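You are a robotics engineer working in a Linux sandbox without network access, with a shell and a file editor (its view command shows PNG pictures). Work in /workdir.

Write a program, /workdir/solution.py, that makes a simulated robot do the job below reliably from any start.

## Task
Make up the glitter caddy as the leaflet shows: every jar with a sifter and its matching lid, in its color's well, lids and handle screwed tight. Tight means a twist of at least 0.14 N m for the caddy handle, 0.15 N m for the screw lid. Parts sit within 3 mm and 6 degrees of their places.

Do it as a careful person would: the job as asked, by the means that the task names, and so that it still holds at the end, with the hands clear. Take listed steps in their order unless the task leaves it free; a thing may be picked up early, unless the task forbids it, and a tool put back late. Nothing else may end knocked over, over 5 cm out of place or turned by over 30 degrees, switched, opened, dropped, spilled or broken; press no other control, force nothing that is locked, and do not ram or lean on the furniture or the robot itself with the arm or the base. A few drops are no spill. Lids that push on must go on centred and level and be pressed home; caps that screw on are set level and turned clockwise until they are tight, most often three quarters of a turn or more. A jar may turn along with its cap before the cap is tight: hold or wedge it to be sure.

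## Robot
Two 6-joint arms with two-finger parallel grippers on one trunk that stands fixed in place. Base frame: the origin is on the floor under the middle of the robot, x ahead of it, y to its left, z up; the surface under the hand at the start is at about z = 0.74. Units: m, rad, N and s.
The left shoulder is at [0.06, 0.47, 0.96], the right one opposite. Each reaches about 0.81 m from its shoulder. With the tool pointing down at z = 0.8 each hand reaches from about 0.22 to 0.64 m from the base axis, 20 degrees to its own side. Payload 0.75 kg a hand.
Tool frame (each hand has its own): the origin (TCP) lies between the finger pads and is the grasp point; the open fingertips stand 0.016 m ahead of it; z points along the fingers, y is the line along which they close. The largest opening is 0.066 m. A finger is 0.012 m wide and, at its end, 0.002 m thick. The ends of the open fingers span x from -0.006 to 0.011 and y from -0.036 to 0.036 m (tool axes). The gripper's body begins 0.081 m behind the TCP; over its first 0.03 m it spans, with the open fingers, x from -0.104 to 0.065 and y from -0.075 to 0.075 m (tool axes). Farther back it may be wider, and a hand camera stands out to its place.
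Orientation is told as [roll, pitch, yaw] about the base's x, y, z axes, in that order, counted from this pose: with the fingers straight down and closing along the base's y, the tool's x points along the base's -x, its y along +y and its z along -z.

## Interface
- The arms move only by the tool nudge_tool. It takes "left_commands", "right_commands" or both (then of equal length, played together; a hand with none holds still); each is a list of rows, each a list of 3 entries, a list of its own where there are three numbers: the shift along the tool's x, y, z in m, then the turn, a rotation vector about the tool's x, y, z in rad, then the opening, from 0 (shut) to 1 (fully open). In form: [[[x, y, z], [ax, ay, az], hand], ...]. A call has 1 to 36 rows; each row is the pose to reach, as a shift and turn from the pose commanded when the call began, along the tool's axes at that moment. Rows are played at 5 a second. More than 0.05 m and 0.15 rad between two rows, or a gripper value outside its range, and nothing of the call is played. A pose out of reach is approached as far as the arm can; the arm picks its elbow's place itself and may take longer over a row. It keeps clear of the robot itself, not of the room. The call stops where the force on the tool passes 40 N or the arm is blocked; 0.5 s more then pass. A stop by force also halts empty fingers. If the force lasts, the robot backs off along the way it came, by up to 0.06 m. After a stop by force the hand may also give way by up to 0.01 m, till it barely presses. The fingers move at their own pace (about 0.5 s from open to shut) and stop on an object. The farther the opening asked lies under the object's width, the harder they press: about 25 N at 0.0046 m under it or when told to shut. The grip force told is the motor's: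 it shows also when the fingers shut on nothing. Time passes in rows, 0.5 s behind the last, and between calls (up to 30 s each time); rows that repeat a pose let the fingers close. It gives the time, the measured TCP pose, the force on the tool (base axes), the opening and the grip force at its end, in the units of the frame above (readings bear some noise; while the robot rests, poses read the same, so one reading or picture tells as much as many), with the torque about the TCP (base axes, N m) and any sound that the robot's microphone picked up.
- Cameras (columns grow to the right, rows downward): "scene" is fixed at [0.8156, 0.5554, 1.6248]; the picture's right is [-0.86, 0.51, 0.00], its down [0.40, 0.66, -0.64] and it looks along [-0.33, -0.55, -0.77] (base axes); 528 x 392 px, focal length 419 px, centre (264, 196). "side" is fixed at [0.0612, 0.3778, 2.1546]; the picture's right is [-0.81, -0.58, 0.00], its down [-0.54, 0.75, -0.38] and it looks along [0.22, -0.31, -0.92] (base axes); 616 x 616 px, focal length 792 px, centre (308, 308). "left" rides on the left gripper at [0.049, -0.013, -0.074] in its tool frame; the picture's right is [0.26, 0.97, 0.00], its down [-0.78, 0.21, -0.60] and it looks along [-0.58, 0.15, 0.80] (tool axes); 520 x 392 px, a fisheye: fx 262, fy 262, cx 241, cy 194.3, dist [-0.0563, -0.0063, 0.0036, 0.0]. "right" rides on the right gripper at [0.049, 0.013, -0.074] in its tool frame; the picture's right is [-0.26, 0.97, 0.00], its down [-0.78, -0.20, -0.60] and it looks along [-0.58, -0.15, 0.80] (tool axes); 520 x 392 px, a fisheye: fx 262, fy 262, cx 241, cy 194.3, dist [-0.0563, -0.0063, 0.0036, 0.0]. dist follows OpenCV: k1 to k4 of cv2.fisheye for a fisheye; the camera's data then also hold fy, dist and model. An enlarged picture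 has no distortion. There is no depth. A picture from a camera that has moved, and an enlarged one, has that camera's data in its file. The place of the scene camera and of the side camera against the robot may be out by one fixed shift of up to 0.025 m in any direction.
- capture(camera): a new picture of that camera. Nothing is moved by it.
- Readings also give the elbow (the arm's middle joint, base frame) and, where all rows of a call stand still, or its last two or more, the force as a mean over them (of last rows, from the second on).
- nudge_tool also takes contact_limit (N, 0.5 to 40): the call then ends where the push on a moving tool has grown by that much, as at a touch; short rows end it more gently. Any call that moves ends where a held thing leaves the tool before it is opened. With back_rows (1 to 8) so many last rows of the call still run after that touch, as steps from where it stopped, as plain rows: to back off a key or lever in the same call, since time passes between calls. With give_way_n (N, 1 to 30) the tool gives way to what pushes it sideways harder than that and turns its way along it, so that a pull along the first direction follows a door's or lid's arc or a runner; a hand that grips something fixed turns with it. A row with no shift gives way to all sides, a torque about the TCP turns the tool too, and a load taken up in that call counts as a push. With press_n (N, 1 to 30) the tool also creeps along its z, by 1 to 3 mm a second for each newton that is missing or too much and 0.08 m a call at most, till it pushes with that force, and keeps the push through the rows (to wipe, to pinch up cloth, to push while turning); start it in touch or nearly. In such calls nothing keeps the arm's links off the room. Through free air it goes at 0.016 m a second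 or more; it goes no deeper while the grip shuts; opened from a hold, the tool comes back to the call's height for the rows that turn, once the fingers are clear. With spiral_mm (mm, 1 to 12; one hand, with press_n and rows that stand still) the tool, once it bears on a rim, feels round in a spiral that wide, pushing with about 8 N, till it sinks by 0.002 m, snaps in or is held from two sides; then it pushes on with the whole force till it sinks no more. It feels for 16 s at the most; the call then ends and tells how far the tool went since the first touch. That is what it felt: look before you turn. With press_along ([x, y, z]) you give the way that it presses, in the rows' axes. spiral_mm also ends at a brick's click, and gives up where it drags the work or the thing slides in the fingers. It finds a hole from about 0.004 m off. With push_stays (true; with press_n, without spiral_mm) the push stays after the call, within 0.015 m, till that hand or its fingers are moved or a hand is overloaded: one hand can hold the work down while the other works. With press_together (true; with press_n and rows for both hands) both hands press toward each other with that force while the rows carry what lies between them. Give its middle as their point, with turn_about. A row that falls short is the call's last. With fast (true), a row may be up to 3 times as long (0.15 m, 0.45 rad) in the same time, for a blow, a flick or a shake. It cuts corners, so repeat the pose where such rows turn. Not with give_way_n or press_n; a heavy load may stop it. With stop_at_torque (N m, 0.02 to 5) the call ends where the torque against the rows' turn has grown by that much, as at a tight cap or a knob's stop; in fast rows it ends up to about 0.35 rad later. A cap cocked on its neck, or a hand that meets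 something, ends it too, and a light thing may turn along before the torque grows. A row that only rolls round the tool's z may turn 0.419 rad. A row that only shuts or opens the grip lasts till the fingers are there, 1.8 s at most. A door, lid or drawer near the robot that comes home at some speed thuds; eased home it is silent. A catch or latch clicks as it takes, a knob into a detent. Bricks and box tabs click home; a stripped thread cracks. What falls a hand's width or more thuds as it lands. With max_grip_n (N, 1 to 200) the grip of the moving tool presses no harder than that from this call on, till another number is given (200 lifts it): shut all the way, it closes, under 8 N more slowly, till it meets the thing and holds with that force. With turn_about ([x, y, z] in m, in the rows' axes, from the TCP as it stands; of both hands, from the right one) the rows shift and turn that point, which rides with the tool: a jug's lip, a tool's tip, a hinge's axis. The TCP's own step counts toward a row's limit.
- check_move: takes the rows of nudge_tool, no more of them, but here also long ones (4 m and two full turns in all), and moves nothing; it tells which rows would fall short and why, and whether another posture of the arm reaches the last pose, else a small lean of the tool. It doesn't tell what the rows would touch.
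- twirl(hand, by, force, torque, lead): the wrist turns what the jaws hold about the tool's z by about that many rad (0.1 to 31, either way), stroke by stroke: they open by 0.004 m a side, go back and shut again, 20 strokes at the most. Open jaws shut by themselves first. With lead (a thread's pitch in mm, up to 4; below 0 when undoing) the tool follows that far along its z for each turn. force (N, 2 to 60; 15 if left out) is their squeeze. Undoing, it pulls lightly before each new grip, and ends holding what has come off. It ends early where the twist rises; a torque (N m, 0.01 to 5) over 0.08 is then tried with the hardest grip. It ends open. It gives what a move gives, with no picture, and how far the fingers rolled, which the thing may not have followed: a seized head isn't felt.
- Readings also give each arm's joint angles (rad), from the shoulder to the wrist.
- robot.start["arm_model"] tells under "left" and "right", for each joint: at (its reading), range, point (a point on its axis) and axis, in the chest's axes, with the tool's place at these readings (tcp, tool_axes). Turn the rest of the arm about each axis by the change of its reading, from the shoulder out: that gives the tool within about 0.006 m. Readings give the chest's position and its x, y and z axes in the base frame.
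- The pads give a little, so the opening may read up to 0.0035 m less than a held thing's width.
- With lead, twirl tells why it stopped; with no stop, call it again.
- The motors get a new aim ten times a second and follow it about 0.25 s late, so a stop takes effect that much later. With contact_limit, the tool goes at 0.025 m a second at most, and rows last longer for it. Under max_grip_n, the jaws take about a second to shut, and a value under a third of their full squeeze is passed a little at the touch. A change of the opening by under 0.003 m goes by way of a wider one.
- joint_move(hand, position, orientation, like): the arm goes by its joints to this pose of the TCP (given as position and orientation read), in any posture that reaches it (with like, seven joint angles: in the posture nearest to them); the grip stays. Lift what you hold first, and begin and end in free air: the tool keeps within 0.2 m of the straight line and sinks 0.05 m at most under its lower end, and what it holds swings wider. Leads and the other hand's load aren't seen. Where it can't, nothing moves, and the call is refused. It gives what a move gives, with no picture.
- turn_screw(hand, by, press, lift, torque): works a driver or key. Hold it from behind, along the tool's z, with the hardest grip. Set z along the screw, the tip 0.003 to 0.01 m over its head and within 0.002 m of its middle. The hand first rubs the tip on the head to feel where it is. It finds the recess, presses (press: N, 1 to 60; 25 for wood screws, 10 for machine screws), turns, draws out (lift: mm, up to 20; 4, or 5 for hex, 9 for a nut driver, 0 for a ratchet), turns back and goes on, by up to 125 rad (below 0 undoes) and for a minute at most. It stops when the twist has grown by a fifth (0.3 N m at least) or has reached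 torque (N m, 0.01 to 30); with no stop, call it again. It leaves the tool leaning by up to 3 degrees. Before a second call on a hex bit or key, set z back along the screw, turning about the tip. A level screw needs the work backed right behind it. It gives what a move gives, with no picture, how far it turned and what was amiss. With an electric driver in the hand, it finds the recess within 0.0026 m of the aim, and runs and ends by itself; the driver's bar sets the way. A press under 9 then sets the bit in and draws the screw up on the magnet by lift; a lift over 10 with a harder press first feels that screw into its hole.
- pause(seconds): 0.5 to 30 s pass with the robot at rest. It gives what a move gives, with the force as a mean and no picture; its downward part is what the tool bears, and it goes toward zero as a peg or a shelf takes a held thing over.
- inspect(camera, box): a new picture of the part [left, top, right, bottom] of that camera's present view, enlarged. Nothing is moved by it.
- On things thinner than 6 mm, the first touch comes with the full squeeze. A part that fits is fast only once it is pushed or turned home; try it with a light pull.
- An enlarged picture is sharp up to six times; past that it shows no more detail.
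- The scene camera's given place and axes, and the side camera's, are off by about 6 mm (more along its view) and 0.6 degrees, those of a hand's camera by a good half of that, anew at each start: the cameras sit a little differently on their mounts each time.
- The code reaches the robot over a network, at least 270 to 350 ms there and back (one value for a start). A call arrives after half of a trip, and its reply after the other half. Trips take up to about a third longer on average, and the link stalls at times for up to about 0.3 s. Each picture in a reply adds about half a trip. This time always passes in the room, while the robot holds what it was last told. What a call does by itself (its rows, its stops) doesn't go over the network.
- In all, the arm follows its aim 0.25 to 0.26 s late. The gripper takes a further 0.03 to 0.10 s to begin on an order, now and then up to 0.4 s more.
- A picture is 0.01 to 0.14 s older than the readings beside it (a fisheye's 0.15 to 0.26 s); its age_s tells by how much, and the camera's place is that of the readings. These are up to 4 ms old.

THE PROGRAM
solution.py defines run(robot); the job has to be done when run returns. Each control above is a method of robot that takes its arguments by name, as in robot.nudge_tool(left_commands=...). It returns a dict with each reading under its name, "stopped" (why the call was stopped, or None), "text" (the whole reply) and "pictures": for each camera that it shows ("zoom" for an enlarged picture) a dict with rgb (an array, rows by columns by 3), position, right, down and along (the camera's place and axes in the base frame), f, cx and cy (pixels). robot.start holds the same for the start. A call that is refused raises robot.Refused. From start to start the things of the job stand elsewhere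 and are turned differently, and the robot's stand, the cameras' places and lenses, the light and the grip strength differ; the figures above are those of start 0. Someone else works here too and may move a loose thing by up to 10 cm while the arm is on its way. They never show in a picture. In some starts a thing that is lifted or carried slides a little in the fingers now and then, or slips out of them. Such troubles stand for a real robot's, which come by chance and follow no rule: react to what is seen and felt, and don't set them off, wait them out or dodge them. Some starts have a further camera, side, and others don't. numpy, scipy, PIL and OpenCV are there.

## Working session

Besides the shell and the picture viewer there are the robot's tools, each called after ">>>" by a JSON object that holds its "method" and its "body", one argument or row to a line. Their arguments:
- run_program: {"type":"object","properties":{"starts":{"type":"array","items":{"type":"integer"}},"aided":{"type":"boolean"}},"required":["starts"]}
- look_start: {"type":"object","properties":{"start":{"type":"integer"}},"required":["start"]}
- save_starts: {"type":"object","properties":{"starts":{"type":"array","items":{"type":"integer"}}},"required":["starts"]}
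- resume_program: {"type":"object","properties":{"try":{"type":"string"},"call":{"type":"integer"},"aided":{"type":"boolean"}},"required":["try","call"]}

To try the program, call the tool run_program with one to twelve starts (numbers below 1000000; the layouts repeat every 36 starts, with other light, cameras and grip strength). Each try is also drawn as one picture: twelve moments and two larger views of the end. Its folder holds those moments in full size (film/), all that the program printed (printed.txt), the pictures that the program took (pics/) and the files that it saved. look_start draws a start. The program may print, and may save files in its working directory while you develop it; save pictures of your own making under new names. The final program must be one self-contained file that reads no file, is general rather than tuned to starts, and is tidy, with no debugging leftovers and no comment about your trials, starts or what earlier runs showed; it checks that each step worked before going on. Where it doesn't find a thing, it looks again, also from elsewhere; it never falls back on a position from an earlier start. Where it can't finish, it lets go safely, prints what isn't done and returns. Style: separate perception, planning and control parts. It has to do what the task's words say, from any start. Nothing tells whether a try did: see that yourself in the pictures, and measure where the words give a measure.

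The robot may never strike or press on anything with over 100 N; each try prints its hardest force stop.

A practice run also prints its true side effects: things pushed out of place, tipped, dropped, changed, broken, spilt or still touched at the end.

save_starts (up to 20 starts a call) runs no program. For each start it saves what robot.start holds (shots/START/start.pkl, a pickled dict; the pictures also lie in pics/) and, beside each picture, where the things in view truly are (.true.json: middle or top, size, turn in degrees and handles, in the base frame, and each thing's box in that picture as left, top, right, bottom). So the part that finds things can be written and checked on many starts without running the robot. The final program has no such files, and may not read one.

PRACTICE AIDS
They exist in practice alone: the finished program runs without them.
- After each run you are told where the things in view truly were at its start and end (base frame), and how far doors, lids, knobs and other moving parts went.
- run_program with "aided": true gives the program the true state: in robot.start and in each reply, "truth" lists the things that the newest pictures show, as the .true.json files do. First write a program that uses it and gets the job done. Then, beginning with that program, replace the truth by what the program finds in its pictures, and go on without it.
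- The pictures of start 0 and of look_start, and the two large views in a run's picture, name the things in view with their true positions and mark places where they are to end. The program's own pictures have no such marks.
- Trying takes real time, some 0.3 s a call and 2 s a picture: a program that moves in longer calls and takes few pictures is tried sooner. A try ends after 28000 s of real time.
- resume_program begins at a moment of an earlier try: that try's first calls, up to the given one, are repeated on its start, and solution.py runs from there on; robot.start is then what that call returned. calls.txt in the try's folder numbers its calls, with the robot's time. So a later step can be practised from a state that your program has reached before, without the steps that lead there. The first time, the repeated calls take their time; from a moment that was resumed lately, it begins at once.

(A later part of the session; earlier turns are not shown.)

>>> {"method": "run_program", "body": {
  "starts": [18,7,23,2,9,10],
  "aided": true
}}

```text
start 18: the program ran to its end; ended at 1137 s after 589 calls; force stops 0; side effects: none; picture: runs/023_start18/film.png
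truly, at the start (base frame, m): caddy base middle [0.506, -0.061, 0.765], turned -87.0 degrees; sifter middle [0.324, 0.15, 0.756], turned 66.0 degrees; sealed glitter jar middle [0.306, 0.316, 0.776], turned -90.0 degrees; sifter middle [0.396, 0.096, 0.756], turned 106.0 degrees; sealed glitter jar middle [0.559, 0.259, 0.776], turned 92.0 degrees; sifter middle [0.32, -0.231, 0.756], turned -1.0 degrees; sealed glitter jar middle [0.448, 0.378, 0.776], turned -116.0 degrees; sifter middle [0.297, -0.177, 0.756], turned 19.0 degrees; sealed glitter jar middle [0.401, 0.286, 0.776], turned -164.0 degrees; sifter middle [0.548, -0.463, 0.756], turned -97.0 degrees; sealed glitter jar middle [0.303, -0.054, 0.776], turned -5.0 degrees; caddy handle middle [0.601, -0.38, 0.804], turned -26.0 degrees; screw lid middle [0.451, -0.387, 0.759], turned -96.0 degrees; screw lid middle [0.723, -0.308, 0.751], turned 67.0 degrees; screw lid middle [0.352, -0.437, 0.759], turned -16.0 degrees; screw lid middle [0.583, -0.219, 0.759], turned -42.0 degrees
truly, at the end (base frame, m): caddy base middle [0.374, -0.063, 0.765], turned -89.0 degrees; sifter middle [0.317, -0.026, 0.812], turned -81.0 degrees; sealed glitter jar middle [0.431, -0.061, 0.782], turned 119.0 degrees; sifter middle [0.386, -0.003, 0.812], turned 22.0 degrees; sealed glitter jar middle [0.386, -0.002, 0.782], turned -5.0 degrees; sifter middle [0.43, -0.061, 0.812], turned -86.0 degrees; sealed glitter jar middle [0.318, -0.026, 0.782], turned 62.0 degrees; sifter middle [0.318, -0.099, 0.812], turned -97.0 degrees; sealed glitter jar middle [0.319, -0.099, 0.782], turned 40.0 degrees; sifter middle [0.387, -0.121, 0.812], turned -125.0 degrees; sealed glitter jar middle [0.387, -0.12, 0.782], turned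 -90.0 degrees; caddy handle middle [0.295, -0.238, 0.757], turned 123.0 degrees; screw lid middle [0.431, -0.061, 0.811], turned -90.0 degrees; screw lid middle [0.386, -0.002, 0.811], turned 117.0 degrees; screw lid middle [0.318, -0.026, 0.811], turned -35.0 degrees; screw lid middle [0.319, -0.099, 0.811], turned -132.0 degrees
Stopped: too many tries with the handle.
done 15/16, calls 589, pictures 127, cpu 55 s, setbacks 7

start 7: the program ran to its end; ended at 1475 s after 818 calls; force stops 0; side effects: none; picture: runs/023_start7/film.png
truly, at the start (base frame, m): caddy base middle [0.536, -0.05, 0.765], turned -90.0 degrees; sifter middle [0.56, 0.242, 0.756], turned -94.0 degrees; sealed glitter jar middle [0.486, 0.138, 0.776], turned 165.0 degrees; sifter middle [0.325, 0.12, 0.752], turned 102.0 degrees; sealed glitter jar middle [0.528, 0.443, 0.768], turned -165.0 degrees; sifter middle [0.626, 0.097, 0.756], turned 51.0 degrees; sealed glitter jar middle [0.341, 0.374, 0.776], turned 128.0 degrees; sifter middle [0.466, -0.405, 0.756], turned 54.0 degrees; sealed glitter jar middle [0.63, 0.227, 0.776], turned 164.0 degrees; sifter middle [0.681, -0.353, 0.749], turned 3.0 degrees; sealed glitter jar middle [0.35, 0.297, 0.776], turned 76.0 degrees; caddy handle middle [0.303, -0.276, 0.796], turned -117.0 degrees; screw lid middle [0.386, -0.321, 0.759], turned 159.0 degrees; screw lid middle [0.422, -0.221, 0.759], turned 71.0 degrees; screw lid middle [0.339, -0.416, 0.759], turned 34.0 degrees; screw lid middle [0.535, -0.489, 0.757], turned 72.0 degrees
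truly, at the end (base frame, m): caddy base middle [0.425, -0.122, 0.765], turned -91.0 degrees; sifter middle [0.368, -0.158, 0.812], turned -137.0 degrees; sealed glitter jar middle [0.481, -0.122, 0.782], turned 142.0 degrees; sifter middle [0.44, -0.065, 0.812], turned -134.0 degrees; sealed glitter jar middle [0.439, -0.065, 0.782], turned 153.0 degrees; sifter middle [0.626, 0.097, 0.756], turned 51.0 degrees; sealed glitter jar middle [0.369, -0.084, 0.782], turned -141.0 degrees; sifter middle [0.481, -0.122, 0.812], turned 83.0 degrees; sealed glitter jar middle [0.369, -0.158, 0.782], turned 40.0 degrees; sifter middle [0.436, -0.182, 0.812], turned 29.0 degrees; sealed glitter jar middle [0.437, -0.182, 0.782], turned 28.0 degrees; caddy handle middle [0.303, -0.276, 0.796], turned -117.0 degrees; screw lid middle [0.386, -0.321, 0.759], turned 159.0 degrees; screw lid middle [0.537, -0.368, 0.759], turned -151.0 degrees; screw lid middle [0.339, -0.416, 0.759], turned 34.0 degrees; screw lid middle [0.535, -0.489, 0.757], turned 72.0 degrees
Stopped: too many tries with the sifter for the green well.
done 9/16, calls 818, pictures 294, cpu 147 s, setbacks 8

start 23: the program ran to its end; ended at 443 s after 237 calls; force stops 0; side effects: none; picture: runs/023_start23/film.png
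truly, at the start (base frame, m): caddy base middle [0.536, -0.05, 0.765], turned -90.0 degrees; sifter middle [0.476, 0.292, 0.756], turned 50.0 degrees; sealed glitter jar middle [0.371, 0.231, 0.776], turned -98.0 degrees; sifter middle [0.595, -0.236, 0.756], turned 104.0 degrees; sealed glitter jar middle [0.523, 0.096, 0.776], turned 108.0 degrees; sifter middle [0.404, -0.022, 0.756], turned 92.0 degrees; sealed glitter jar middle [0.467, 0.201, 0.776], turned -38.0 degrees; sifter middle [0.503, -0.245, 0.756], turned -7.0 degrees; sealed glitter jar middle [0.601, 0.317, 0.776], turned 85.0 degrees; sifter middle [0.539, -0.536, 0.748], turned 113.0 degrees; sealed glitter jar middle [0.314, 0.083, 0.772], turned -111.0 degrees; caddy handle middle [0.403, -0.541, 0.754], turned -174.0 degrees; screw lid middle [0.51, -0.427, 0.759], turned 159.0 degrees; screw lid middle [0.653, -0.338, 0.759], turned -50.0 degrees; screw lid middle [0.417, -0.195, 0.759], turned -6.0 degrees; screw lid middle [0.319, -0.212, 0.756], turned -97.0 degrees
truly, at the end (base frame, m): caddy base middle [0.424, -0.113, 0.765], turned -86.0 degrees; sifter middle [0.476, 0.292, 0.756], turned 50.0 degrees; sealed glitter jar middle [0.479, -0.109, 0.782], turned -128.0 degrees; sifter middle [0.595, -0.236, 0.756], turned 104.0 degrees; sealed glitter jar middle [0.523, 0.096, 0.776], turned 108.0 degrees; sifter middle [0.43, -0.286, 0.756], turned 63.0 degrees; sealed glitter jar middle [0.467, 0.201, 0.776], turned -38.0 degrees; sifter middle [0.503, -0.245, 0.756], turned -7.0 degrees; sealed glitter jar middle [0.372, -0.154, 0.782], turned -36.0 degrees; sifter middle [0.539, -0.536, 0.748], turned 113.0 degrees; sealed glitter jar middle [0.441, -0.171, 0.782], turned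 -156.0 degrees; caddy handle middle [0.403, -0.541, 0.754], turned -174.0 degrees; screw lid middle [0.51, -0.427, 0.759], turned 159.0 degrees; screw lid middle [0.653, -0.338, 0.759], turned -50.0 degrees; screw lid middle [0.364, -0.331, 0.759], turned 142.0 degrees; screw lid middle [0.319, -0.212, 0.756], turned -97.0 degrees
Stopped: too many tries with the jar for the blue well.
done 2/16, calls 237, pictures 74, cpu 47 s, setbacks 6

start 2: the program ran to its end; ended at 205 s after 99 calls; force stops 0; side effects: none; picture: runs/023_start2/film.png
truly, at the start (base frame, m): caddy base middle [0.502, 0.011, 0.765], turned 100.0 degrees; sifter middle [0.58, 0.373, 0.756], turned 78.0 degrees; sealed glitter jar middle [0.475, 0.305, 0.776], turned -1.0 degrees; sifter middle [0.538, 0.194, 0.756], turned 125.0 degrees; sealed glitter jar middle [0.328, 0.178, 0.776], turned -64.0 degrees; sifter middle [0.341, 0.101, 0.756], turned 8.0 degrees; sealed glitter jar middle [0.375, 0.429, 0.776], turned -102.0 degrees; sifter middle [0.275, -0.097, 0.752], turned -19.0 degrees; sealed glitter jar middle [0.549, 0.277, 0.776], turned 96.0 degrees; sifter middle [0.478, -0.355, 0.756], turned -11.0 degrees; sealed glitter jar middle [0.316, 0.291, 0.776], turned -147.0 degrees; caddy handle middle [0.585, -0.206, 0.804], turned -2.0 degrees; screw lid middle [0.304, -0.197, 0.759], turned -91.0 degrees; screw lid middle [0.678, -0.254, 0.751], turned 163.0 degrees; screw lid middle [0.457, -0.251, 0.759], turned 124.0 degrees; screw lid middle [0.516, -0.442, 0.756], turned -22.0 degrees
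truly, at the end (base frame, m): caddy base middle [0.502, 0.011, 0.765], turned 100.0 degrees; sifter middle [0.58, 0.373, 0.756], turned 78.0 degrees; sealed glitter jar middle [0.475, 0.305, 0.776], turned -1.0 degrees; sifter middle [0.538, 0.194, 0.756], turned 125.0 degrees; sealed glitter jar middle [0.328, 0.178, 0.776], turned -64.0 degrees; sifter middle [0.341, 0.101, 0.756], turned 8.0 degrees; sealed glitter jar middle [0.375, 0.429, 0.776], turned -102.0 degrees; sifter middle [0.275, -0.097, 0.752], turned -19.0 degrees; sealed glitter jar middle [0.549, 0.277, 0.776], turned 96.0 degrees; sifter middle [0.478, -0.355, 0.756], turned -11.0 degrees; sealed glitter jar middle [0.316, 0.291, 0.776], turned -147.0 degrees; caddy handle middle [0.585, -0.206, 0.804], turned -2.0 degrees; screw lid middle [0.304, -0.197, 0.759], turned -91.0 degrees; screw lid middle [0.678, -0.254, 0.751], turned 163.0 degrees; screw lid middle [0.457, -0.251, 0.759], turned 124.0 degrees; screw lid middle [0.516, -0.442, 0.756], turned -22.0 degrees
Stopped: too many tries with the caddy.
done 0/16, calls 99, pictures 37, cpu 29 s, setbacks 6

start 9: the program ran to its end; ended at 1190 s after 640 calls; force stops 0; side effects: none; picture: runs/023_start9/film.png
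truly, at the start (base frame, m): caddy base middle [0.486, 0.0, 0.765], turned -90.0 degrees; sifter middle [0.421, 0.361, 0.756], turned 28.0 degrees; sealed glitter jar middle [0.526, 0.35, 0.776], turned 116.0 degrees; sifter middle [0.269, -0.219, 0.749], turned 44.0 degrees; sealed glitter jar middle [0.431, 0.446, 0.773], turned 27.0 degrees; sifter middle [0.269, 0.196, 0.749], turned -80.0 degrees; sealed glitter jar middle [0.469, 0.256, 0.776], turned 111.0 degrees; sifter middle [0.546, -0.289, 0.756], turned 6.0 degrees; sealed glitter jar middle [0.333, 0.272, 0.776], turned 101.0 degrees; sifter middle [0.385, -0.227, 0.756], turned -14.0 degrees; sealed glitter jar middle [0.354, 0.402, 0.776], turned -107.0 degrees; caddy handle middle [0.607, -0.387, 0.804], turned -73.0 degrees; screw lid middle [0.431, -0.29, 0.759], turned -169.0 degrees; screw lid middle [0.538, -0.411, 0.759], turned 59.0 degrees; screw lid middle [0.324, -0.028, 0.759], turned -116.0 degrees; screw lid middle [0.625, -0.265, 0.757], turned -161.0 degrees
truly, at the end (base frame, m): caddy base middle [0.385, -0.074, 0.765], turned -92.0 degrees; sifter middle [0.4, -0.015, 0.812], turned -97.0 degrees; sealed glitter jar middle [0.443, -0.076, 0.782], turned -133.0 degrees; sifter middle [0.328, -0.107, 0.812], turned -132.0 degrees; sealed glitter jar middle [0.401, -0.014, 0.782], turned -140.0 degrees; sifter middle [0.331, -0.035, 0.812], turned -165.0 degrees; sealed glitter jar middle [0.331, -0.034, 0.782], turned -7.0 degrees; sifter middle [0.398, -0.133, 0.812], turned -68.0 degrees; sealed glitter jar middle [0.329, -0.107, 0.782], turned -76.0 degrees; sifter middle [0.442, -0.076, 0.812], turned -80.0 degrees; sealed glitter jar middle [0.397, -0.133, 0.782],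 turned -20.0 degrees; caddy handle middle [0.294, -0.239, 0.757], turned -66.0 degrees; screw lid middle [0.443, -0.076, 0.811], turned 179.0 degrees; screw lid middle [0.401, -0.014, 0.811], turned 64.0 degrees; screw lid middle [0.331, -0.034, 0.811], turned 2.0 degrees; screw lid middle [0.329, -0.107, 0.811], turned 169.0 degrees
Stopped: too many tries with the handle.
lution.py", line 1258, in relax
    reply = self._call("joint_move", hand=self.side, position=aim.p.tolist(),
                       orientation=Rotation.from_matrix(aim.R @ TOOL_DOWN).as_euler("xyz").tolist(),
                       like=np.insert(command * [sign, 1, 1, sign, 1, sign], 2, 0.0).tolist())
  File "solution.py", line 1221, in _call
    raise Setback(f"the robot refused a call: {reason}") from reason
<run_path>.Setback: the robot refused a call: it found no way there; nothing moved

done 15/16, calls 640, pictures 138, cpu 60 s, setbacks 10

start 10: the program ran to its end; ended at 414 s after 221 calls; force stops 0; side effects: none; picture: runs/023_start10/film.png
truly, at the start (base frame, m): caddy base middle [0.486, -0.05, 0.765], turned -90.0 degrees; sifter middle [0.28, 0.372, 0.754], turned 60.0 degrees; sealed glitter jar middle [0.528, 0.281, 0.776], turned -132.0 degrees; sifter middle [0.349, 0.217, 0.756], turned -116.0 degrees; sealed glitter jar middle [0.287, 0.084, 0.776], turned -48.0 degrees; sifter middle [0.443, -0.192, 0.756], turned -72.0 degrees; sealed glitter jar middle [0.268, 0.277, 0.772], turned -171.0 degrees; sifter middle [0.3, -0.198, 0.756], turned -23.0 degrees; sealed glitter jar middle [0.431, 0.225, 0.776], turned 146.0 degrees; sifter middle [0.29, -0.042, 0.756], turned -3.0 degrees; sealed glitter jar middle [0.489, 0.126, 0.776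], turned -52.0 degrees; caddy handle middle [0.402, -0.542, 0.796], turned -18.0 degrees; screw lid middle [0.486, -0.43, 0.759], turned -71.0 degrees; screw lid middle [0.342, -0.381, 0.759], turned -174.0 degrees; screw lid middle [0.415, -0.288, 0.759], turned 154.0 degrees; screw lid middle [0.554, -0.298, 0.759], turned 114.0 degrees
truly, at the end (base frame, m): caddy base middle [0.377, -0.07, 0.765], turned -91.0 degrees; sifter middle [0.28, 0.372, 0.754], turned 60.0 degrees; sealed glitter jar middle [0.432, -0.07, 0.782], turned -177.0 degrees; sifter middle [0.349, 0.217, 0.756], turned -116.0 degrees; sealed glitter jar middle [0.287, 0.084, 0.776], turned -48.0 degrees; sifter middle [0.443, -0.192, 0.756], turned -72.0 degrees; sealed glitter jar middle [0.268, 0.277, 0.772], turned -171.0 degrees; sifter middle [0.3, -0.198, 0.756], turned -23.0 degrees; sealed glitter jar middle [0.32, -0.105, 0.782], turned 116.0 degrees; sifter middle [0.333, -0.269, 0.756], turned -33.0 degrees; sealed glitter jar middle [0.389, -0.13, 0.782], turned -67.0 degrees; caddy handle middle [0.402, -0.542, 0.796], turned -18.0 degrees; screw lid middle [0.486, -0.43, 0.759], turned -71.0 degrees; screw lid middle [0.342, -0.381, 0.759], turned -174.0 degrees; screw lid middle [0.415, -0.288, 0.759], turned 154.0 degrees; screw lid middle [0.554, -0.298, 0.759], turned 114.0 degrees
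Stopped: too many tries with the jar for the gold well.
done 3/16, calls 221, pictures 73, cpu 44 s, setbacks 6
```

```bash
cd /workdir && ls && wc -l src/*.py && cat build.sh && ls runs | tail -20
```

```text
__pycache__
build.sh
exp
log.txt
pics
runs
shots
solution.py
src
start0
tools
view
   15 src/00_head.py
  107 src/10_geometry.py
   85 src/20_parts.py
   93 src/30_view.py
  156 src/32_fit.py
  116 src/36_table.py
   16 src/37_caddy.py
  165 src/38_locate.py
   84 src/44_calibration.py
   77 src/50_chain.py
  262 src/60_plan.py
  196 src/70_arm.py
  132 src/75_scout.py
  209 src/80_work.py
   57 src/90_job.py
 1770 total
#!/bin/sh
cd /workdir; cat src/*.py > solution.py; [ "$1" = final ] || cat tools/spy.py >> solution.py; python -m py_compile solution.py
015_start18
016_start18
017_start18
018_start18
019_start18
020_start18
021_start0
021_start13
021_start18
021_start23
021_start4
021_start7
022_start18
022_start7
023_start10
023_start18
023_start2
023_start23
023_start7
023_start9
```

```bash
cd /workdir && cat src/00_head.py src/10_geometry.py src/20_parts.py src/30_view.py src/32_fit.py
```

```text
"""Makes up the glitter caddy: jars, sifters, lids and handle, in the leaflet's order."""

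import itertools
import math
from collections import Counter
from dataclasses import dataclass
from functools import cache, cached_property

import cv2
import numpy as np
from scipy import ndimage
from scipy.optimize import least_squares
from scipy.spatial import cKDTree
from scipy.spatial.transform import Rotation

# ======================================================================
# Geometry
# ======================================================================

UP = np.array([0.0, 0.0, 1.0])
TOOL_DOWN = np.diag([-1.0, 1.0, -1.0])


def norm(v):
    return float(np.linalg.norm(v))


def unit(v):
    v = np.asarray(v, float)
    return v / np.maximum(np.linalg.norm(v, axis=-1, keepdims=True), 1e-12)


def angle_between(a, b):
    return math.acos(min(1.0, max(-1.0, float(unit(a) @ unit(b)))))


def heading(angle):
    """Level unit vector(s) at this angle from the x axis."""
    return np.stack([np.cos(angle), np.sin(angle), np.zeros_like(angle, float)], -1)


def circle(count):
    return heading(np.arange(count) * 2 * math.pi / count)


def level(v):
    return np.asarray(v) * [1.0, 1.0, 0.0]


def leaning(tilt, direction):
    return math.cos(tilt) * UP + math.sin(tilt) * unit(direction)


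def bearing(v):
    return math.atan2(v[1], v[0])


def rotation(vector):
    return cv2.Rodrigues(np.asarray(vector, float))[0]


def rotation_vector(matrix):
    return Rotation.from_matrix(matrix).as_rotvec()


def rotation_onto(a, b):
    """The smallest rotation that turns direction a into direction b."""
    axis = np.cross(a, b)
    if norm(axis) < 1e-9:
        axis = np.cross(a, [0.6, 0.8, 0.0])
    return rotation(unit(axis) * angle_between(a, b))


class Pose:
    """A rigid transform with rotation R and position p."""

    def __init__(self, R=None, p=(0.0, 0.0, 0.0)):
        self.R = np.eye(3) if R is None else np.asarray(R, float)
        self.p = np.array(p, float)

    @classmethod
    def along(cls, axis, p):
        return cls(rotation_onto(UP, unit(axis)), p)

    @property
    def z(self):
        return self.R[:, 2]

    def __matmul__(self, other):
        if isinstance(other, Pose):
            return Pose(self.R @ other.R, self.R @ other.p + self.p)
        return np.asarray(other, float) @ self.R.T + self.p

    def inverse(self):
        return Pose(self.R.T, -self.R.T @ self.p)

    def shifted(self, shift):
        return Pose(self.R, self.p + shift)

    def raised(self, height):
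        return self.shifted(UP * height)

    def stepped(self, step):
        """This pose after a shift and a turn (six numbers) in its own axes."""
        return self @ Pose(rotation(step[3:]), step[:3])

    def step_to(self, other):
        relative = self.inverse() @ other
        return np.r_[relative.p, rotation_vector(relative.R)]

    def toward(self, other, share):
        return self.stepped(self.step_to(other) * share)

    def turned_about(self, point, R):
        return Pose(R @ self.R, point + R @ (self.p - point))


def tool_axes(yaw, pitch=0.0):
    """Fingers down, facing along yaw, with their tips swung that way by pitch."""
    return rotation([0, 0, yaw]) @ rotation([0, -pitch, 0]) @ TOOL_DOWN


# ======================================================================
# The parts
# ======================================================================

COLOURS = ("pink", "gold", "green", "blue", "purple")  # anticlockwise round the caddy

WELL_CIRCLE = 0.062
RING_RADIUS = 0.0315
CADDY_HEIGHT = 0.022
CADDY_RADIUS = 0.100


def well_centre(colour):
    """Middle of a well's mouth in the caddy's frame, whose origin is at the stud's root."""
    return WELL_CIRCLE * heading(2 * math.pi * COLOURS.index(colour) / 5)


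class Shape:
    """A solid of revolution about z with its origin at half height, given in millimetres.

    body is its outer profile, paint that of what shows its colour and marks are further
    visible circles, all as (radius, height over the foot). Most of its colour is seen at
    the height bulk, the pads take it at the height grip, and in its place its middle
    stands at the height seat over the origin of what carries it."""

    def __init__(self, name, body, paint=None, marks=(), bulk=0, grip=0, seat=0):
        self.name = name
        self.length = body[-1][1] / 1000
        self.body, self.paint, self.marks = (np.reshape(profile, (-1, 2)) / 1000 - [0, self.length / 2]
                                             for profile in (body, paint or body, marks))
        self.radius = self.body[:, 0].max()
        self.bulk, self.grip = bulk / 1000 - self.length / 2, grip / 1000 - self.length / 2
        self.seat = seat / 1000

    def depth(self, axis):
        """How far its lowest point lies under its middle."""
        return float(np.max(self.body @ [norm(axis[:2]), -axis[2]]))

    @cache
    def skin(self, spacing):
        """Points all over its surface."""
        profile = np.r_[[[0, -self.length / 2]], self.body, [[0, self.length / 2]]]
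        section = np.concatenate([np.linspace(a, b, 2 + int(norm(b - a) / spacing))[1:] for a, b in zip(profile, profile[1:])])
        return np.concatenate([radius * circle(1 + int(2 * math.pi * radius / spacing)) + height * UP for radius, height in section])


JAR = Shape("jar", [(22.5, 0), (22.5, 41), (18, 44), (18, 56)],
            paint=[(20.8, 2.7), (20.8, 40.5), (15.8, 44.2), (15.8, 47.1)],
            marks=[(22.2, 0), (22.5, 20), (22.5, 36), (18.6, 44.6), (15.9, 56)], bulk=24, grip=31, seat=12)
SIFTER = Shape("sifter", [(14.5, 0), (14.5, 5.5), (18, 5.6), (18, 15.4)], marks=[(1.6, 15.7)], bulk=13, grip=13, seat=30)
LID = Shape("lid", [(23, 0), (23, 22)], paint=[(22.6, 0), (22.6, 21.5)], bulk=16, grip=13, seat=29)
HANDLE = Shape("handle", [(10, 0), (10, 14.3), (7, 24), (7, 78.5), (14.5, 90), (16.7, 95), (17, 99), (15.5, 104),
                          (11.5, 108.7), (4, 112)], bulk=98, grip=98, seat=56)
STUD = Shape("stud", [(4, 0), (4, 12)], grip=11.5)
PETAL = Shape("petal", [(38, 0), (38, 22)])


@dataclass(eq=False)
class Part:
    shape: Shape
    paint: str
    well: str = None  # the colour of the well that it belongs to
    pose: Pose = None  # None while it has to be looked for
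    placed: bool = False
    done: bool = False

    def __str__(self):
        return f"{self.shape.name} for the {self.well} well" if self.well else self.shape.name

    @property
    def spot(self):
        return self.pose @ (UP * self.shape.bulk)

    @property
    def ends(self):
        return self.pose @ np.outer([-0.5, 0.5], UP * self.shape.length)

    @property
    def cloud(self):
        return self.pose @ self.shape.skin(0.002)

    def edges(self, eye):
        return shape_edges(self.shape, self.paint, eye)


# ======================================================================
# Perception: pictures
# ======================================================================

MAT_CHROMA = np.array([-0.08, -0.05], np.float32)

PAINT_RULES = {
    "pink": lambda a, b: a - np.abs(b),
    "gold": lambda a, b: b - 2.4 * np.abs(a) - 0.04,
    "green": lambda a, b: -a - 2.0 * np.maximum(-b, 0) - 0.5 * np.maximum(b, 0) - 0.05,
    "blue": lambda a, b: -0.55 * a - 0.83 * b - np.abs(0.83 * a - 0.55 * b) - 0.08,
    "purple": lambda a, b: 0.6 * a - 0.8 * b - np.abs(0.8 * a + 0.6 * b),
    "brown": lambda a, b: 2.0 * np.minimum(a - 0.5 * b, b - 0.4 * a),
    "white": lambda a, b: 0.3 - 3.0 * np.maximum(np.hypot(a - 0.025, (b - 2 * a) / 2), 0.03),
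}


class View:
    """A picture together with its lens and the pose of its camera."""

    def __init__(self, picture, pose=None, cast=(0.0, 0.0)):
        self.rgb = np.asarray(picture["rgb"], np.uint8)
        self.height, self.width = self.rgb.shape[:2]
        self.f = float(picture["f"])
        self.centre = np.array([picture["cx"], picture["cy"]]) - 0.5
        fisheye = picture.get("model") == "fisheye"
        self.bend = np.r_[np.asarray(picture["dist"], float)[::-1], 1.0] if fisheye else None
        axes = np.column_stack([picture[k] for k in ("right", "down", "along")])
        self.pose = pose or Pose(Rotation.from_matrix(axes).as_matrix(), picture["position"])
        self.cast = np.float32(cast)
        self._paints = {}

    def project(self, points):
        local = (np.asarray(points, float) - self.pose.p) @ self.pose.R
        across, depth = local[..., :2], local[..., 2:]
        if self.bend is None:
            return self.centre + self.f * across / np.maximum(depth, 1e-4)
        radius = np.maximum(np.linalg.norm(across, axis=-1, keepdims=True), 1e-9)
        angle = np.arctan2(radius, depth)
        return self.centre + self.f * angle * np.polyval(self.bend, angle**2) * across / radius

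    def scale(self, point):
        """Pixels to a metre at this point."""
        sight = point - self.pose.p
        return self.f / (norm(sight) if self.bend is not None else max(sight @ self.pose.z, 0.01))

    def shows(self, pixels, margin=0.0):
        limit = np.array([self.width - 1, self.height - 1]) - margin
        return np.all((pixels >= margin) & (pixels <= limit), axis=-1)

    def shows_clearly(self, pixels):
        return self.shows(pixels, 3) & (self.sample(self.blind, pixels) == 0)

    @staticmethod
    def sample(image, pixels):
        grid = np.clip(pixels, -1e4, 1e4).astype(np.float32)
        values = cv2.remap(image, grid.reshape(-1, *grid.shape[-2:]), None, cv2.INTER_LINEAR,
                           borderMode=cv2.BORDER_REPLICATE)
        return values.reshape(grid.shape[:-1] + image.shape[2:])

    @cached_property
    def levels(self):
        """Logarithms of the colours."""
        return np.log(cv2.GaussianBlur(np.float32(self.rgb), (0, 0), 0.7 if self.bend is not None else 1.0) + 8)

    @property
    def chroma(self):
        """Red against green and yellow against blue; shadows hardly change them."""
        red, green, blue = cv2.split(self.levels)
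        return red - green - self.cast[0], (red + green) / 2 - blue - self.cast[1]

    def paint(self, name):
        """How strongly every pixel shows a paint."""
        if name not in self._paints:
            self._paints[name] = np.clip(PAINT_RULES[name](*self.chroma), 0, 0.45)
        return self._paints[name]

    @cached_property
    def ground(self):
        """Where the picture shows the mat, and where bare wood."""
        a, b = (cv2.blur(channel, (3, 3)) for channel in self.chroma)
        return (np.uint8((np.abs(a + 0.08) < 0.05) & (np.abs(b - 2 * a - 0.11) < 0.07)),
                np.uint8((np.abs(a - 0.2) < 0.11) & (np.abs(b - 2 * a - 0.05) < 0.09)))

    @cached_property
    def blind(self):
        """Where the black fingers or the rim of the lens hide the room."""
        colours = cv2.blur(self.rgb, (3, 3))
        dark = (colours.max(axis=2) < 48) & (np.ptp(colours, axis=2) < 14)
        dark = cv2.morphologyEx(dark.astype(np.uint8), cv2.MORPH_OPEN, np.ones((5, 5), np.uint8))
        return cv2.dilate(dark, np.ones((5, 5), np.uint8))


# ======================================================================
# Perception: fitting the outline of a known shape to pictures
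# ======================================================================

ROUGH = 0.01  # searches this wide go by the silhouette alone


@dataclass
class Edge:
    """A run of points on a model's edge; paint is what ends there, if anything does."""
    points: np.ndarray
    tangents: np.ndarray
    outward: np.ndarray
    paint: str = None

    def clear_of(self, eye, shape, pose):
        """The part of this edge that a shape at this pose doesn't hide."""
        local = pose.inverse()
        keep = ~hidden_and_backed(shape, local @ eye, local @ self.points, 0.0005)[0]
        return Edge(self.points[keep], self.tangents[keep], self.outward[keep], self.paint)


def hidden_and_backed(shape, eye, points, margin):
    """Whether the shape lies before each point, and whether it lies behind it."""
    radii, heights = shape.paint.T
    sight = points - eye
    shares = (heights - eye[2]) / np.where(np.abs(sight[:, 2:]) < 1e-6, 1e-6, sight[:, 2:])
    through = np.linalg.norm(eye[:2] + shares[..., None] * sight[:, None, :2], axis=2) < radii + margin
    return np.any(through & (shares < 1), axis=1), np.any(through & (shares >= 1), axis=1)


def ring_edges(eye):
    """The outer edges of the caddy's five painted rings."""
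    radial = circle(64)
    return [Edge(well_centre(colour) + RING_RADIUS * radial, np.cross(UP, radial), radial, colour) for colour in COLOURS]


def shape_edges(shape, paint, eye, spacing=0.0015):
    """The silhouette, creases and marks of a shape as seen from a point in its own frame."""
    faces = np.r_[[[0.0, -1.0]], unit(np.diff(shape.paint, axis=0))[:, ::-1] * [1, -1], [[0.0, 1.0]]]
    runs = []

    def ring(radius, height):
        radial = circle(max(32, int(2 * math.pi * radius / spacing)))
        return radial, radius * radial + height * UP, radial[:, [1, 0, 2]] * [-1, 1, 0]

    for k, (radius, height) in enumerate(shape.paint):
        radial, points, tangents = ring(radius, height)
        normals = faces[k:k + 2, :1, None] * radial + faces[k:k + 2, 1:, None] * UP
        facing = (np.sum(normals * (eye - points), axis=2) > 0).sum(axis=0)
        keep = (facing == 1) | ((facing == 2) & (faces[k] @ faces[k + 1] < 0.6))
        runs.append(np.c_[points, tangents, normals.sum(axis=0), facing == 1][keep])
    for low, high, (out, up) in zip(shape.paint, shape.paint[1:], faces[1:]):
        cosine = (low[0] - up / out * (eye[2] - low[1])) / max(norm(eye[:2]), 1e-6)
        section = np.linspace(low, high, int(norm(high - low) / spacing) + 2)[1:-1]
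        for side in (-1, 1) if abs(cosine) < 1 else ():
            plane = np.array([heading(bearing(eye) + side * math.acos(cosine)), UP])
            runs.append(np.c_[section @ plane, np.tile(np.r_[unit(high - low) @ plane, [out, up] @ plane, 1], (len(section), 1))])
    for radius, height in shape.marks:
        radial, points, tangents = ring(radius, height)
        runs.append(np.c_[points, tangents, radial, np.zeros(len(points))])

    table = np.concatenate(runs)
    hidden, backed = hidden_and_backed(shape, eye, table[:, :3], -0.0002)
    seen, rim = ~hidden, (table[:, 9] > 0) & ~backed
    rank = np.where(rim, -1, np.repeat(np.arange(len(runs)), [len(run) for run in runs]))
    pairs = cKDTree(unit(table[:, :3] - eye) * norm(eye)).query_pairs(0.6 * spacing, output_type="ndarray")
    first, second = np.r_[pairs, pairs[:, ::-1]].T
    seen[second[seen[first] & (rank[first] < rank[second])]] = False  # edges that coincide count once
    return [Edge(*np.hsplit(table[chosen, :9], 3), name)
            for chosen, name in ((seen & rim, paint), (seen & ~rim, None))]


class Evidence:
    """For each point of an edge: how much a picture looks like it at each distance across it."""

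    STEPS, SPARE = 20, 12

    def __init__(self, view, edge, pose, reach):
        points = pose @ edge.points
        across = unit(np.cross(edge.tangents @ pose.R.T, points - view.pose.p))
        across *= np.where(np.sum(across * (edge.outward @ pose.R.T), axis=1) < 0, -1, 1)[:, None]
        pixels, stride = view.project(points), reach / self.STEPS
        offsets = np.arange(-self.STEPS - self.SPARE, self.STEPS + self.SPARE + 1)[:, None]
        lines = np.float32(pixels[:, None] + offsets * (view.project(points + stride * across) - pixels)[:, None])

        if reach >= ROUGH:
            filled = 1.0 - view.sample(np.maximum(*view.ground), lines)
            strength = np.minimum(view.sample(view.paint(edge.paint), lines), 0.2) + 0.2 * filled
            response = self._drop(strength / 0.35, 0.006 / stride)
        else:
            response = self._sharpness(view.sample(view.levels, lines), max(0.8, 1 / (stride * view.scale(pose.p))))
            if edge.paint:
                response *= 0.3 + 0.7 * self._drop(view.sample(view.paint(edge.paint), lines) / 0.1, 0.002 / stride)
            else:
                response = np.maximum(response - response.mean(axis=1, keepdims=True), 0)
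        self.response = response[:, self.SPARE:-self.SPARE]
        self.levers = np.c_[across, np.cross(points - pose.p, across)]
        self.painted = np.full(len(points), bool(edge.paint))
        self.seen = view.shows(pixels, 3) & view.shows_clearly(view.project(points + 0.002 * across))

    def _drop(self, strength, width):
        width = int(np.clip(width, 2, self.SPARE))
        return np.clip(ndimage.correlate1d(strength, np.r_[np.ones(width), 0, -np.ones(width)] / width, axis=1), 0, 1)

    @staticmethod
    def _sharpness(levels, blur):
        slope = ndimage.gaussian_filter(levels, (1, blur, 0), order=(0, 1, 0), truncate=2.5)
        contrast = 2.5 * blur * np.linalg.norm(slope - 0.7 * slope.mean(axis=2, keepdims=True), axis=2)
        return contrast / (ndimage.maximum_filter1d(contrast, 1 + 2 * int(3 * blur), axis=1) + 0.06)


@dataclass
class Fit:
    pose: Pose
    support: float  # how well its visible edges lie on those of the pictures, 0 to 1
    visible: float  # how many whole silhouettes the pictures show of it


def fit_edges(views, edges_from, start, spread, reaches):
    """Moves a pose till its model's edges lie on those of the pictures.

    The rows of spread are the shifts and turns (base axes) by which the pose may be off."""
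    spread = np.asarray(spread, float)
    pose, moved = start, np.zeros(len(spread))
    offsets = np.linspace(-1, 1, 2 * Evidence.STEPS + 1, dtype=np.float32)
    for reach in reaches:
        found = [Evidence(view, edge, pose, reach) for view in views
                 for edge in edges_from(pose.inverse() @ view.pose.p)
                 if len(edge.points) > 3 and (edge.paint or reach < ROUGH)]
        if not any(item.painted.any() for item in found):
            return Fit(pose, 0.0, 0.0)
        levers, response, painted, seen = (np.concatenate([getattr(item, key) for item in found])
                                           for key in ("levers", "response", "painted", "seen"))
        visible = len(views) * seen[painted].mean()
        if np.sum(seen & painted) < 15:
            return Fit(pose, 0.0, visible)
        gains, response, painted = levers[seen] @ spread.T / reach, response[seen], painted[seen]
        step = np.zeros(len(spread))
        for width in (0.45, 0.45, 0.3, 0.3, 0.2, 0.2, 0.15, 0.15):
            misses = offsets - np.float32(gains @ step)[:, None]
            near = response * np.exp(-0.5 * (misses / np.float32(width)) ** 2)
            pulls = near * response**2
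            weighted = gains.T * near.max(axis=1) ** 2 * 30 / (painted.sum() * width**2)
            step = step + np.linalg.solve(weighted @ gains + np.eye(len(step)),
                                          weighted @ (np.sum(pulls * misses, axis=1) / (pulls.sum(axis=1) + 1e-6)) - moved - step)
        moved = moved + step
        pose = Pose(rotation(moved @ spread[:, 3:]) @ start.R, start.p + moved @ spread[:, :3])
    return Fit(pose, float(np.sum(near.max(axis=1) - 0.15 * ~painted) / painted.sum()), visible)


def freedom(across, height, tilt=0.0, yaw=0.0):
    sizes = np.array([across, across, height, tilt, tilt, yaw])
    return np.diag(sizes)[sizes > 0]
```

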